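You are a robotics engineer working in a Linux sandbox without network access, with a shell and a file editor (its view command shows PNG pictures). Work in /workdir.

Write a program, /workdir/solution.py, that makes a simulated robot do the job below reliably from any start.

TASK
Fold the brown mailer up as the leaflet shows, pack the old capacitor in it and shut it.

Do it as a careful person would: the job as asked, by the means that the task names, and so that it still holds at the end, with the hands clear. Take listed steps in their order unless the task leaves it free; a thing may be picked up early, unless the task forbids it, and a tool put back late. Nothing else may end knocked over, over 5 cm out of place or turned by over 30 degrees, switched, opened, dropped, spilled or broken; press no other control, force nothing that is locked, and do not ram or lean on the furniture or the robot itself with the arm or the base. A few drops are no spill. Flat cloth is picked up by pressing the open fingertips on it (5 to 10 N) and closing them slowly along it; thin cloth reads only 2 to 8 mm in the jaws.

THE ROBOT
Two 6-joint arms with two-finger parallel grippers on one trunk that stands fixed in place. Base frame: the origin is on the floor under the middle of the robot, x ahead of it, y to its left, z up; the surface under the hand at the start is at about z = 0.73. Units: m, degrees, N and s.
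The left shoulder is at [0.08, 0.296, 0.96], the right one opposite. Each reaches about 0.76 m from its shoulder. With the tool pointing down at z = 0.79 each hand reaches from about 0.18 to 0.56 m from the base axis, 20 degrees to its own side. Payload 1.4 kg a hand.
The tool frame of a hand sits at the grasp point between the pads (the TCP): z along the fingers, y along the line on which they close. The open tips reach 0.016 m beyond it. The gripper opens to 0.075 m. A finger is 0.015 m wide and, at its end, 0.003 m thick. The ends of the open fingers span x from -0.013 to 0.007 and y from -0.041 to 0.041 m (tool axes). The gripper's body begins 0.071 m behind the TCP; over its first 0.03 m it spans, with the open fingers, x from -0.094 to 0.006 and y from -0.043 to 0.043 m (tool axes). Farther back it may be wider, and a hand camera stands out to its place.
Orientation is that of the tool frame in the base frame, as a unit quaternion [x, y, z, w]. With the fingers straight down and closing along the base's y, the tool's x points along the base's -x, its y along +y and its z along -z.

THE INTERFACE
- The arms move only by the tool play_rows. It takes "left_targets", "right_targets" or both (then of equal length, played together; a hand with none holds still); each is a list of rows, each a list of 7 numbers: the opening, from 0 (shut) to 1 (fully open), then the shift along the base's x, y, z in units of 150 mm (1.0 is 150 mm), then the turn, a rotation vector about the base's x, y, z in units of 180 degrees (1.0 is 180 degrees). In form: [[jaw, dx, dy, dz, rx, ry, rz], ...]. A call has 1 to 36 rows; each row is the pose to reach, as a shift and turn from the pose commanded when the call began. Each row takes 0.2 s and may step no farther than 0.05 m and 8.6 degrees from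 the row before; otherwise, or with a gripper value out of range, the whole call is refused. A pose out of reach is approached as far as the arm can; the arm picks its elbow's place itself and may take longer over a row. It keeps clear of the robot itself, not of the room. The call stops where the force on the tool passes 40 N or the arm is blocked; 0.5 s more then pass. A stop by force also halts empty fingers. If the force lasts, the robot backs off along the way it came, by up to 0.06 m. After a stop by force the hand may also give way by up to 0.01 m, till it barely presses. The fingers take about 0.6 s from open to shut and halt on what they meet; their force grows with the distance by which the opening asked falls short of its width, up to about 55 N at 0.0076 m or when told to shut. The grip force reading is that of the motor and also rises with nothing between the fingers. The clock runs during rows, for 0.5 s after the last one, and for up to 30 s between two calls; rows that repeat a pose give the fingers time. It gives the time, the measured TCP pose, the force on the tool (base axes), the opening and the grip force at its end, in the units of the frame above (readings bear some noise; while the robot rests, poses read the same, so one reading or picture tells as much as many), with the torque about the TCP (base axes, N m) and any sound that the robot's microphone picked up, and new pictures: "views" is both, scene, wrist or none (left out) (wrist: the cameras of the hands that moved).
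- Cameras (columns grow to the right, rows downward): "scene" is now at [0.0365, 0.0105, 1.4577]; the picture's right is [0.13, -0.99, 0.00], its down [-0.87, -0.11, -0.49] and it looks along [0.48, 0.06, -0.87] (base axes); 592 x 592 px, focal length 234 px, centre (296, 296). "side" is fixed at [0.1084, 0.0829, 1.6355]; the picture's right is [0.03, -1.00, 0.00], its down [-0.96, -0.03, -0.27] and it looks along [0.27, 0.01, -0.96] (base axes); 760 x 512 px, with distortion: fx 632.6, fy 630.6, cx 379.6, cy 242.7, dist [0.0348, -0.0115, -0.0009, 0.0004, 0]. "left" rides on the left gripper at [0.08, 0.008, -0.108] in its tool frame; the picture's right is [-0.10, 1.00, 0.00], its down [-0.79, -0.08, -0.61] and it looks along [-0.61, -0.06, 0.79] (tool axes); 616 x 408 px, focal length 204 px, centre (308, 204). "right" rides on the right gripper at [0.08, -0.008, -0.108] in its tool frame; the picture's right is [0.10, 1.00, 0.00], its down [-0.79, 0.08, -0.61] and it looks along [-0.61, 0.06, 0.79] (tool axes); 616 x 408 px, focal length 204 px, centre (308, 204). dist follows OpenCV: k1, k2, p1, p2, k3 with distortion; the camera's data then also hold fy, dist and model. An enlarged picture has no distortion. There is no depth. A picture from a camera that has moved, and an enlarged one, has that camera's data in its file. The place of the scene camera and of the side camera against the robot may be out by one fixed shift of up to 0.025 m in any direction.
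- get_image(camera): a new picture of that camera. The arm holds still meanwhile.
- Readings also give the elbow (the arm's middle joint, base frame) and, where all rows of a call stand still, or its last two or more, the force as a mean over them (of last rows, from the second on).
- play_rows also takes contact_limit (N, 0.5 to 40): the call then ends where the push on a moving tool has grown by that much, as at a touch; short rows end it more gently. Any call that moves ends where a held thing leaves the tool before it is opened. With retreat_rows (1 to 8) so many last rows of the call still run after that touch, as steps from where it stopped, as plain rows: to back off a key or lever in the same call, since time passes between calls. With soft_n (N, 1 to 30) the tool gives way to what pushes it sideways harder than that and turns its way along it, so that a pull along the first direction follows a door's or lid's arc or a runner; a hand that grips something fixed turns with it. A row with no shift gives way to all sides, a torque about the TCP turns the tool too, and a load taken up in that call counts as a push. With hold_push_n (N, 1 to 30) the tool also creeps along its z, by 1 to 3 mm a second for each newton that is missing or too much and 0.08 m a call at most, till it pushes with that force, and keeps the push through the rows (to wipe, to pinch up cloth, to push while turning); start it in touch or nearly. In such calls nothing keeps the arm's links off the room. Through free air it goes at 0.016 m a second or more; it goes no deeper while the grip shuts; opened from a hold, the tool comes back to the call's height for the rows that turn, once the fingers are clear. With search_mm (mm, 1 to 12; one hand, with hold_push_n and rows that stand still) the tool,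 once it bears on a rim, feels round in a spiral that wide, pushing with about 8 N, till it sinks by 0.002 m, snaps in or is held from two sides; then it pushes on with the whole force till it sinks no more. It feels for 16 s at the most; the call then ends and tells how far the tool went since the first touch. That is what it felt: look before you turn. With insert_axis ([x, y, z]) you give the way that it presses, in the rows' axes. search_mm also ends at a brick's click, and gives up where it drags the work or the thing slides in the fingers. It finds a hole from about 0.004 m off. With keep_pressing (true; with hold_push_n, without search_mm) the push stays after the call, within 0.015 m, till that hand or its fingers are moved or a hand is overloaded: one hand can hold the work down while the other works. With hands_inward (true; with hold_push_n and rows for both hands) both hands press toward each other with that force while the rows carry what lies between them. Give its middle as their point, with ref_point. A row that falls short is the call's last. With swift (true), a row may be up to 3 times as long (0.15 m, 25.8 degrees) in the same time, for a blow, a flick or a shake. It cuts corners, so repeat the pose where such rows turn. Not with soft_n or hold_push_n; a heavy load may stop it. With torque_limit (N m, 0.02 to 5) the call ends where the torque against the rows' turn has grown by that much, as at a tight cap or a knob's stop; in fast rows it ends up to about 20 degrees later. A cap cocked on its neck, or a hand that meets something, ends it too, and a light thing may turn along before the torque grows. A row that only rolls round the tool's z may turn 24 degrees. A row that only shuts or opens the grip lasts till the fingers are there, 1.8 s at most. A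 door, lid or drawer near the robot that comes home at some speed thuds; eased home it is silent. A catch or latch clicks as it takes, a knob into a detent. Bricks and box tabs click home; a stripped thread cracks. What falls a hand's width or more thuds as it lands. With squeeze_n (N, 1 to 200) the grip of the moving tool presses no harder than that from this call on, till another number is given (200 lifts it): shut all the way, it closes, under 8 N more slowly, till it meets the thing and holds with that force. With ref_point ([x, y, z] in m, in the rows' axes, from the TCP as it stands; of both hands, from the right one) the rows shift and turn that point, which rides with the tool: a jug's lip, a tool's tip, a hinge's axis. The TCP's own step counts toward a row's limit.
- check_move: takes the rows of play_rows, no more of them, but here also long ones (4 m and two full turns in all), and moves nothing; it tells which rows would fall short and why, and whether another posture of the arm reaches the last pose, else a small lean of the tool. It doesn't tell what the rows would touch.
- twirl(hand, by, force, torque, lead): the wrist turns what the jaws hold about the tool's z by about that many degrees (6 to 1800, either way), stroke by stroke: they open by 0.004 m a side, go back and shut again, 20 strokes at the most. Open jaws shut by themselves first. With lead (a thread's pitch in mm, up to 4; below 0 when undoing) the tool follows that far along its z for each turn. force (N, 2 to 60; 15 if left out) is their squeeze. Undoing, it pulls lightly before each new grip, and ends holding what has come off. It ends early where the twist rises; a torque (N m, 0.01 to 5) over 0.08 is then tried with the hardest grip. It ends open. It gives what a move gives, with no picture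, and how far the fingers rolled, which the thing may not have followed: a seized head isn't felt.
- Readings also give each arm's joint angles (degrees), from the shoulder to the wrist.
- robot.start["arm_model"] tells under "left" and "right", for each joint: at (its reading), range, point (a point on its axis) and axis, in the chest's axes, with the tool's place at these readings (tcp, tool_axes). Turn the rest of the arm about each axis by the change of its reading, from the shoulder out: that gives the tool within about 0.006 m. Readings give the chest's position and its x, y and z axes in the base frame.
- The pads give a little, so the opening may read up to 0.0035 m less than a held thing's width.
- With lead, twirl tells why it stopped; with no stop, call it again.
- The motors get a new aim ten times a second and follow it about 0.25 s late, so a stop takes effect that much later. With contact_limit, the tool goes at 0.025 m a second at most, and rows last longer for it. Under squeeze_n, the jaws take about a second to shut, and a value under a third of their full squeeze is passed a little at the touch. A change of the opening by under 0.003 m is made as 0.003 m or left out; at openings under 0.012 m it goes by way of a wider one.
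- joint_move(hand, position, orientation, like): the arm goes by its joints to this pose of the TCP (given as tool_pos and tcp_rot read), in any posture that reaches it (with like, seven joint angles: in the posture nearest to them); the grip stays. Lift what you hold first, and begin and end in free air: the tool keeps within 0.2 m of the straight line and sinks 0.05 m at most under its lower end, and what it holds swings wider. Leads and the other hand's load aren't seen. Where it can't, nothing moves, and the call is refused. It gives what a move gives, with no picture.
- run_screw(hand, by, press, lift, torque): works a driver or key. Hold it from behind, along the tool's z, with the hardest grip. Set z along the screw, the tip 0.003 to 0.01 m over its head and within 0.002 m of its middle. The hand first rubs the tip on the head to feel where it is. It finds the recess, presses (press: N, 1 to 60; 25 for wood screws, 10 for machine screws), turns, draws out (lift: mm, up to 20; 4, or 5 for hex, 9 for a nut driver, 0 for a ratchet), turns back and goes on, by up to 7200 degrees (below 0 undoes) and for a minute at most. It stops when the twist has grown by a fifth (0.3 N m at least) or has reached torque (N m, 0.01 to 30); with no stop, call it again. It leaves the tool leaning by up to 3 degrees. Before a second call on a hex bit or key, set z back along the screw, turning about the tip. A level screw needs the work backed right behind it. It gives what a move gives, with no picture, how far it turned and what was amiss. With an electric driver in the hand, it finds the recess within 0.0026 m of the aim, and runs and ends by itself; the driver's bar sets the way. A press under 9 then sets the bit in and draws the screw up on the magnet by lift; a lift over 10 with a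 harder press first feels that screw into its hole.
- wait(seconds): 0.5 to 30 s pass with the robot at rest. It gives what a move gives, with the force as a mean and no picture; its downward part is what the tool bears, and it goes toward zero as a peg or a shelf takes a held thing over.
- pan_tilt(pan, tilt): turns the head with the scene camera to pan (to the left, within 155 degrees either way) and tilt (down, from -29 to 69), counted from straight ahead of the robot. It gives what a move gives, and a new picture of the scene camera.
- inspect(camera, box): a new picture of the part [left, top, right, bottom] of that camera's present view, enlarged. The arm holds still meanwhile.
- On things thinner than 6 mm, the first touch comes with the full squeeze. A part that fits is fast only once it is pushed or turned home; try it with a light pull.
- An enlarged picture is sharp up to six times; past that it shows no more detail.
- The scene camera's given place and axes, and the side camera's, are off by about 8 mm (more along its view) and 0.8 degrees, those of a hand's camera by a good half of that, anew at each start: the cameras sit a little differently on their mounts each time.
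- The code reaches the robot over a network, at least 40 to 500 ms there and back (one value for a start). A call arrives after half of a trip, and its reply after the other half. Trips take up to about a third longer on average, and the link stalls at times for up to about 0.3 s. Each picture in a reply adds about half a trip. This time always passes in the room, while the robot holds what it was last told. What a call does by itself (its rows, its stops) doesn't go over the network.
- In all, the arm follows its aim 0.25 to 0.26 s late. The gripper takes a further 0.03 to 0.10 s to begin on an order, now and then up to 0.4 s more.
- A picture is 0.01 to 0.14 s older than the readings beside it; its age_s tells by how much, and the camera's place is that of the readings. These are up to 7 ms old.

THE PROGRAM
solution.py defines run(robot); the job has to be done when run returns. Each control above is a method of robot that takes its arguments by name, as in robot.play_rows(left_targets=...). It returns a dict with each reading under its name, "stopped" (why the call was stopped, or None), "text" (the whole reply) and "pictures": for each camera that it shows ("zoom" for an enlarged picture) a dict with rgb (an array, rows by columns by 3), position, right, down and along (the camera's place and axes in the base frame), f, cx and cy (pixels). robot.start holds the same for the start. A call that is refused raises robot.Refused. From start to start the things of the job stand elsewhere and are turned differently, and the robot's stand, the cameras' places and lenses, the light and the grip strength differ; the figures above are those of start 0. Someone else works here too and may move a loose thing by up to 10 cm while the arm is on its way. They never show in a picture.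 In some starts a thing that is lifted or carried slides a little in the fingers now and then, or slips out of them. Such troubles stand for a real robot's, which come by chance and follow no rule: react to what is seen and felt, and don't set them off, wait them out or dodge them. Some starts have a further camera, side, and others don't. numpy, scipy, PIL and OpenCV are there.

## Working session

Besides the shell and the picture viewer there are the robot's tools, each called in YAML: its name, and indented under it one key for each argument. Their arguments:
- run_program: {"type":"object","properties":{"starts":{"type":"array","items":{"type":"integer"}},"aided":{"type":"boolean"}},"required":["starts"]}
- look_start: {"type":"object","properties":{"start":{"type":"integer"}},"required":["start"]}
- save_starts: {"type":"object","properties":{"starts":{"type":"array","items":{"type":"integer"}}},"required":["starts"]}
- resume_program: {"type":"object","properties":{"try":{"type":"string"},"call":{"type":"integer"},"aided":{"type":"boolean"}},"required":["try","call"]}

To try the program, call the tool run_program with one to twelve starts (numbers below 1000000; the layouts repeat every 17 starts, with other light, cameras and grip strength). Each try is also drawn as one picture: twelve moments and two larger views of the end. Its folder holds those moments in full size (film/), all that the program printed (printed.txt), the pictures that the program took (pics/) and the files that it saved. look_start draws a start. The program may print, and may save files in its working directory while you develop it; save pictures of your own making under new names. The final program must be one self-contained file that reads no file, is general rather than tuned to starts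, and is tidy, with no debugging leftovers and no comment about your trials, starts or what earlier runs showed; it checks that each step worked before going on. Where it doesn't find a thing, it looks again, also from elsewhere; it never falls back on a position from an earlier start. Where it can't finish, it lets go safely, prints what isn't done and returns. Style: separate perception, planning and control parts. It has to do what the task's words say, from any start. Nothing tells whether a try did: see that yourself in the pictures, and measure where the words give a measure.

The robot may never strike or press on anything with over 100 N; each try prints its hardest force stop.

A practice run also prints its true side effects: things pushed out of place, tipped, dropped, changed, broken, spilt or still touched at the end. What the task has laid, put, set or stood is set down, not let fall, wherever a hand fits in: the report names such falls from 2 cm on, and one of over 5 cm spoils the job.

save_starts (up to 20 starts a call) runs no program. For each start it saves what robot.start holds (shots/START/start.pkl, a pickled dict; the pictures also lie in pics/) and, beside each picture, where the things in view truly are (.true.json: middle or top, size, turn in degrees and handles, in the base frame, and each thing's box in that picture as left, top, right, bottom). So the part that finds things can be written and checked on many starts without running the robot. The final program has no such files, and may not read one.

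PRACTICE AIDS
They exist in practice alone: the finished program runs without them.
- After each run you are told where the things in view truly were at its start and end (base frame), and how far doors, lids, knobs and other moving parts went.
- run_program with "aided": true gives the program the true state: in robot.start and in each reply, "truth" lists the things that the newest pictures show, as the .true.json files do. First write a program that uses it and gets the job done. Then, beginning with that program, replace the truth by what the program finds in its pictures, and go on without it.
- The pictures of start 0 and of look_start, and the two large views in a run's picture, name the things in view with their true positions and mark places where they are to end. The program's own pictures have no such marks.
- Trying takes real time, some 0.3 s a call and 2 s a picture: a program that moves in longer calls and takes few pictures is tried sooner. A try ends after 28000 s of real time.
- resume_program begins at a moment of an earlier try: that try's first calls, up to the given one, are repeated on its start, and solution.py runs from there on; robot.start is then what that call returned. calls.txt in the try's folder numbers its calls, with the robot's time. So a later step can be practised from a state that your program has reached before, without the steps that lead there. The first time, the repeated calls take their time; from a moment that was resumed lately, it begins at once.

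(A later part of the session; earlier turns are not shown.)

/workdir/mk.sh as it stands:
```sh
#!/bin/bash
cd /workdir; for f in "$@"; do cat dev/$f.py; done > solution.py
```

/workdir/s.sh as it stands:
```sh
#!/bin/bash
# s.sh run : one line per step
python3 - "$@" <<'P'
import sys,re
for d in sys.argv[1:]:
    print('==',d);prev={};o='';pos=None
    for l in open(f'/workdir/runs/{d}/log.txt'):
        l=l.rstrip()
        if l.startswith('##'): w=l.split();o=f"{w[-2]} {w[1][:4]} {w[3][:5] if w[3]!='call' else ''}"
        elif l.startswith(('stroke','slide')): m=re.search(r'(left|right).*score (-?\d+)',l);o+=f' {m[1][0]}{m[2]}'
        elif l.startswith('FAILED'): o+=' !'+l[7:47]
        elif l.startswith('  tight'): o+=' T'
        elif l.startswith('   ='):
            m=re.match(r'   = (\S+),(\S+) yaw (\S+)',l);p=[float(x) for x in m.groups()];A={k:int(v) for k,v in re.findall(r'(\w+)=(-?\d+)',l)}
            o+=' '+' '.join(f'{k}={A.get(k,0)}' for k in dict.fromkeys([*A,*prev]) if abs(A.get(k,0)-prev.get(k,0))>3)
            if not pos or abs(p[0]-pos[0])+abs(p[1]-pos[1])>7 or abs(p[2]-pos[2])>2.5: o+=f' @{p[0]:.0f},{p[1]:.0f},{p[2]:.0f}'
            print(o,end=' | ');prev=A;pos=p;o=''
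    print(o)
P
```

```bash
cd /workdir && diff <(sed -n '/^def fold_wing/,/^def nudge/p' old/dev077/ops.py) <(sed -n '/^def fold_wing/,/^def nudge/p' dev/ops.py); for r in runs/077_*; do grep -A6 "## folding the wings" $r/log.txt | grep "   push\|left the" | sed "s|^|${r:14} |" | cut -c1-110; done; echo; for r in runs/078_*; do grep -A6 "## folding the wings" $r/log.txt | grep "   push\|left the" | head -3 | sed "s|^|${r:14} |" | cut -c1-110; done
```

```text
3c3
<     P = Push(HAND[s], holder(T['hold'], 35, 17, s), A); K = np.array(T['knots'], float); a = A['wing', s]
---
>     P = Push(HAND[s], holder(T['hold'], 35, 19, s), A); K = np.array(T['knots'], float); a = A['wing', s]
5c5
<         state = {('wing', s): wing, 'lid': A['lid'] + 1.6 * force[1]}; Q, t = placements({**A, **state})['lid']
---
>         state = {('wing', s): wing, 'lid': A['lid'] + 3 * force[1]}; Q, t = placements({**A, **state})['lid']
9c9
<         r = 29 - 4 * t / 90; at(stage, t, 81.7 + r * cosd(t) + (1.5 + gap) * sind(t), r * sind(t) - (1.5 + gap) * cosd(t) - 3, 40, (force * sind(t), force * cosd(t)), **kw)
---
>         r = 30 - 4 * t / 90; at(stage, t, 81.7 + r * cosd(t) + (1.5 + gap) * sind(t), r * sind(t) - (1.5 + gap) * cosd(t) - 3, 40, (force * sind(t), force * cosd(t)), **kw)
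11c11
<     for t in steps(a, 90, 15): arc('push', t, (4 + t / 90) * min(1, .4 + (t - a) / 40))
---
>     for t in steps(a, 90, 15): arc('push', t, (5.5 if a < 10 else 6.7) * min(1, .4 + (t - a) / 40))
20    push p -32,53,105 e 10,-3,6 F 1,-2,0 w 29 | llw=141 @1142
20    push p 33,55,104 e -9,-6,5 F -3,0,0 w 30 | l=1 rlw=144 @1237
22    push p -33,55,102 e 9,-3,2 F 2,-2,-1 w 30 | llw=140 @949
22    push p 42,63,103 e 0,4,4 F -5,-1,-1 w 32 | bw=92 l=6 rlw=24 box -39,-16,1 y-1 t0 @1014
22    push p 34,55,105 e -8,-4,6 F -3,0,0 w 30 | l=-0 rlw=145 @1052
23    push p -34,55,103 e 8,2,3 F 2,-2,0 w 29 | llw=140 @1149
23    push p 31,54,105 e -11,-5,5 F -2,0,0 w 29 | l=1 rlw=148 @1234
24    push p -37,71,105 e 5,9,6 F 3,-2,1 w 28 | bw=92 l=14 llw=21 box 13,-5,1 y2 t0 @868
24    push p -35,72,107 e 7,10,8 F 3,-2,0 w 30 | l=18 @908
24    push p -35,69,114 e 7,7,14 F 3,-2,-2 w 30 | l=18 @947
24    push p -36,72,112 e 6,10,13 F 3,-2,0 w 32 | l=17 @987
24    push p -34,71,112 e 8,9,13 F 3,-2,-1 w 29 | l=14 llw=23 @1028
25    push p -34,55,104 e 8,-6,5 F 3,0,-1 w 29 | bw=90 llw=142 @958
25    push p 34,56,104 e -8,-4,4 F -3,0,0 w 30 | rlw=140 @998
26    push p -32,55,103 e 10,-6,3 F 3,0,-1 w 29 | bw=90 llw=142 @1087
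26    push p 32,56,105 e -10,-5,5 F -3,0,0 w 29 | rlw=146 @1127
27    push p -30,53,102 e 12,-7,3 F 0,-2,0 w 21 | l=2 llw=155 @864
27    push p 43,77,112 e 1,16,13 F -6,-1,-2 w 30 | bw=92 l=17 tf=25 rlw=20 @904
27    push p 34,49,107 e -8,-2,7 F -4,1,-1 w 29 | rlw=148 @944
28    push p -33,55,104 e 9,-3,4 F 3,0,-1 w 29 | llw=142 @1342
28    push p 31,55,106 e -11,-4,7 F -3,0,-1 w 28 | rlw=145 @1383
30    push p -33,55,105 e 9,-4,5 F 3,0,-1 w 30 | bw=90 llw=141 @983
30    push p 30,55,106 e -12,-4,6 F -3,1,0 w 30 | rlw=146 @1023
32    push p -56,88,101 e -14,25,2 F 10,-3,-2 w 31 | bw=92 l=8 lbe=-71 llw=34 box 18,0,1 y-6 t0 @1116
32    push p -32,50,107 e 10,-1,7 F 2,0,0 w 30 | l=4 llw=144 @1156
32    push p 33,52,104 e -9,2,5 F -2,-1,0 w 29 | rlw=143 @1200
34    push p -30,56,104 e 12,-4,5 F 1,-2,0 w 29 | bw=90 llw=141 @959
34    push p 31,56,103 e -11,-3,3 F -2,0,0 w 28 | l=-0 rlw=148 @1037

35    push p -32,54,105 e 10,-6,6 F 2,0,0 w 29 | l=0 llw=142 @1131
35    push p 33,57,109 e -9,-2,9 F -5,2,-2 w 30 | rlw=43 @1173
35    (left the tool)
36    push p -33,58,113 e 9,-2,13 F 5,1,-2 w 29 | llw=38 @998
36    push p -34,55,110 e 8,-1,11 F 5,1,-2 w 29 |  @1038
36    push p -30,58,111 e 12,3,11 F 2,0,-1 w 29 | bw=91 llw=32 box 4,3,1 y-2 t0 @1078
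41    push p -31,56,105 e 11,-4,5 F 3,0,0 w 28 | l=0 llw=143 @1157
41    push p 34,55,104 e -8,-3,4 F -4,1,-1 w 28 | rlw=142 @1203
41    (left the tool)
49    push p -31,55,105 e 11,-6,6 F 3,1,0 w 29 | tf=50 llw=141 @1206
49    push p 30,55,103 e -12,-4,4 F -2,0,0 w 30 | bw=90 rlw=140 @1246
50    push p -30,55,105 e 12,-5,5 F 2,1,0 w 29 | llw=141 @1107
50    push p 34,55,109 e -8,-4,9 F -5,1,-2 w 29 | rlw=42 @1147
50    (left the tool)
51    push p -33,54,112 e 9,-5,12 F 5,1,-2 w 29 | fw=89 l=0 llw=40 @1082
51    push p -32,55,111 e 10,-2,11 F 4,1,-2 w 30 | bw=91 llw=36 @1124
51    push p -30,58,110 e 12,1,11 F 2,-1,-1 w 29 | l=2 llw=32 box 3,3,1 y-4 t0 @1167
54    push p -31,54,105 e 11,-6,6 F 3,0,-1 w 30 | llw=140 @1028
54    push p 33,55,106 e -9,-4,6 F -3,1,0 w 30 | rlw=140 @1070
56    push p -32,55,104 e 10,-5,5 F 2,0,0 w 29 | bw=90 llw=142 @1484
56    push p 30,54,104 e -12,-5,5 F -2,0,0 w 29 | rlw=142 @1527
63    push p -34,55,113 e 8,-4,14 F 6,2,-3 w 30 | llw=38 @1046
63    push p -35,55,112 e 7,-1,12 F 5,1,-2 w 29 | llw=37 @1088
63    push p -38,55,109 e 4,-1,10 F 6,1,-3 w 30 | llw=34 @1130
```

```bash
cd /workdir && head -60 runs/078_start38/log.txt | cut -c1-190; ./s.sh 078_start38 078_start48
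```

```text
left 7 views
right 7 views
arms rms 0.59 max 2.0 [ 30.2 -14.7   0.8] [[0.0, 0.4, -0.0, 1.7, -0.4, -2.9, 5.8, -0.8, -2.6], [-0.0, 0.1, -0.1, 0.0, -0.5, -1.4, -1.4, -1.4, -0.6]]
gauge -1.4,0.3,0.0 0.2
room 252 -294 [([400.0, 46.0], -90), ([388.0, 55.0], -151), ([420.0, 0.0], -90)]
   = 403,348 yaw -131.2 can 525,35 112  call 63 #0 ag 0.86
parking -7
## moving the capacitor aside call 63 @86
park (17, -10, -1) [ 316. -230.] 150
   label 0.91 ('-1.0,0.0,0.0', 0)
   = 403,348 yaw -131.2 can 315,-233 150  call 83 #1 ag 0.86
bring [400.  46.] -90 0
## curling a flap call 83 @114
stroke front -2->0 left [-45. -54.] 30 -1 score 2
   confirm 0.75 0.75 0 0
    land: w 74.5 gf 0.0 lean -1.7 d 17.0/19 z 2.1 
    shut: w 67.5 gf 16.8 lean -1.4 d 14.9/19 z 1.8 
    10: w 50.2 gf 0.0 lean 9.7 d 15.7/19 z 4.2 
    26: w 46.7 gf 0.1 lean 25.6 d 12.9/19 z 5.2 
    top 52: w 46.4 gf 0.0 lean 40.9 d 11.0/19 z 8.1 
   = 402,349 yaw -131.2 can 315,-233 150  call 98 #2 ag 0.89
bring [400.  46.] -90 0
## curling a flap call 98 @144
stroke front -2->0 left [-45. -54.] 30 -1 score 2
   confirm 0.78 0.78 0 0
    land: w 74.0 gf 0.0 lean -2.1 d 18.4/19 z 4.0 
    shut: w 68.3 gf 15.8 lean -1.3 d 16.2/19 z 3.3 
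    10: w 47.3 gf 0.1 lean 8.8 d 16.2/19 z 4.4 
    26: w 46.4 gf 0.0 lean 25.0 d 13.8/19 z 5.2 
    top 52: w 45.9 gf 0.0 lean 40.3 d 11.7/19 z 8.0 
   = 402,349 yaw -131.1 can 315,-233 150  call 113 #3 ag 0.85
bring [400.  46.] -90 0
## curling a flap call 113 @173
stroke front -2->0 left [-45. -54.] 20 -1 score 2
   confirm 0.79 0.79 0 0
    land: w 74.2 gf 0.0 lean -1.7 d 17.1/19 z 3.3 
    shut: w 67.2 gf 16.7 lean -1.4 d 15.7/19 z 3.9 
    10: w 53.7 gf 0.1 lean 10.0 d 14.6/19 z 3.9 
    26: w 48.9 gf 0.3 lean 25.7 d 11.4/19 z 5.4 
    top 52: w 48.3 gf 0.1 lean 40.9 d 10.0/19 z 8.8 
   = 401,350 yaw -131.1 can 315,-233 150  call 128 #4 ag 0.85
bring [400.  46.] -90 0
## curling a flap call 128 @203
stroke front -2->0 left [-45. -54.] 20 -1 score 2
   confirm 0.78 0.78 0 0
    land: w 74.5 gf 0.1 lean -1.7 d 17.9/19 z 3.0 
    shut: w 67.5 gf 17.0 lean -1.4 d 15.4/19 z 3.7 
    10: w 47.0 gf 0.1 lean 9.3 d 14.6/19 z 3.7 
    26: w 46.4 gf 0.0 lean 25.6 d 12.0/19 z 5.4 
    top 52: w 45.9 gf 0.0 lean 40.7 d 9.9/19 z 8.8 
   = 401,350 yaw -131.1 can 315,-233 150  call 143 #5 ag 0.87
bring [400.  46.] -90 0
## curling a flap call 143 @233
stroke front -2->0 left [-45. -54.] 20 -1 score 2
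   confirm 0.78 0.78 0 0
    land: w 74.0 gf 0.0 lean -1.9 d 18.6/19 z 3.8 
    shut: w 68.3 gf 14.6 lean -1.5 d 16.3/19 z 3.4 
    10: w 50.8 gf 0.1 lean 9.4 d 15.2/19 z 3.6 
    26: w 46.2 gf 0.1 lean 25.1 d 12.6/19 z 5.4 
    top 52: w 45.6 gf 0.1 lean 40.4 d 10.8/19 z 8.7 
== 078_start38
  @403,348,-131 | 63 movi capac  | 83 curl flap l2  | 98 curl flap l2  | 113 curl flap l2  | 128 curl flap l2  | 143 curl flap l2  | 158 curl flap l2  | 173 curl flap l2  | 188 curl flap l2  | 203 curl flap l2  | 218 curl flap l2  | 233 curl flap l3  | 248 curl flap l3  | 263 curl flap l3  | 278 curl flap l3  | 
== 078_start48
  @372,157,-68 | 62 movi capac  | 82 curl flap l4 fw=10 | 98 curl flap l4 fw=32 | 115 curl flap l4 liw=9 | 130 curl flap l4 fw=58 | 146 slid maile l10 riw=4 @366,-17,-118 | 161 curl flap l10 liw=31 | 176 rais front r11 fw=70 | 189 rais front r5 fw=89 rfe=-35 lfe=-34 @370,-22,-117 | 211 curl flap r-16 !no hand reaches a flap lwt=-4 | 216 curl flap r-16 !no hand reaches a flap  | 221 curl flap r-16 !no hand reaches a flap  | 226 curl flap r-16 !no hand reaches a flap  | 231 curl flap r-16 !no hand reaches a flap  | 236 curl flap r-16 !no hand reaches a flap  | 241 curl flap r-16 !no hand reaches a flap  | 246 curl flap r-16 !no hand reaches a flap riw=0 lwt=0 | 251 curl flap r-16 !no hand reaches a flap liw=31 | 
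```

```bash
cd /workdir && wc -l dev/*.py && cat b.sh s.sh st.sh
```

```text
    32 dev/acts.py
    63 dev/base.py
    98 dev/box.py
    48 dev/calib.py
    61 dev/can.py
   211 dev/core.py
    79 dev/crease.py
    27 dev/curl0.py
    28 dev/curl1.py
    86 dev/dbg.py
    19 dev/e1.py
     5 dev/e2.py
    42 dev/e3.py
    19 dev/e4.py
    13 dev/e5.py
    15 dev/e6.py
    29 dev/e7.py
    18 dev/e8.py
    32 dev/e9.py
    52 dev/flat.py
    93 dev/job.py
    38 dev/kin.py
   108 dev/mot.py
   240 dev/ops.py
   101 dev/plan.py
    28 dev/push.py
    60 dev/see.py
    56 dev/sense.py
    15 dev/setup12.py
   136 dev/shape.py
    73 dev/slide.py
    62 dev/survey.py
    12 dev/truesense.py
  1999 total
cd /workdir; ./mk.sh core box see survey plan shape crease slide push can ops calib sense job dbg
#!/bin/bash
# s.sh run : one line per step
python3 - "$@" <<'P'
import sys,re
for d in sys.argv[1:]:
    print('==',d);prev={};o='';pos=None
    for l in open(f'/workdir/runs/{d}/log.txt'):
        l=l.rstrip()
        if l.startswith('##'): w=l.split();o=f"{w[-2]} {w[1][:4]} {w[3][:5] if w[3]!='call' else ''}"
        elif l.startswith(('stroke','slide')): m=re.search(r'(left|right).*score (-?\d+)',l);o+=f' {m[1][0]}{m[2]}'
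        elif l.startswith('FAILED'): o+=' !'+l[7:47]
        elif l.startswith('  tight'): o+=' T'
        elif l.startswith('   ='):
            m=re.match(r'   = (\S+),(\S+) yaw (\S+)',l);p=[float(x) for x in m.groups()];A={k:int(v) for k,v in re.findall(r'(\w+)=(-?\d+)',l)}
            o+=' '+' '.join(f'{k}={A.get(k,0)}' for k in dict.fromkeys([*A,*prev]) if abs(A.get(k,0)-prev.get(k,0))>3)
            if not pos or abs(p[0]-pos[0])+abs(p[1]-pos[1])>7 or abs(p[2]-pos[2])>2.5: o+=f' @{p[0]:.0f},{p[1]:.0f},{p[2]:.0f}'
            print(o,end=' | ');prev=A;pos=p;o=''
    print(o)
P
st () 
{ 
    awk -v c="call $2 @" '/^##/{p=index($0,c)>0} p' runs/$1/log.txt | cut -c1-${3:-140}
}
```

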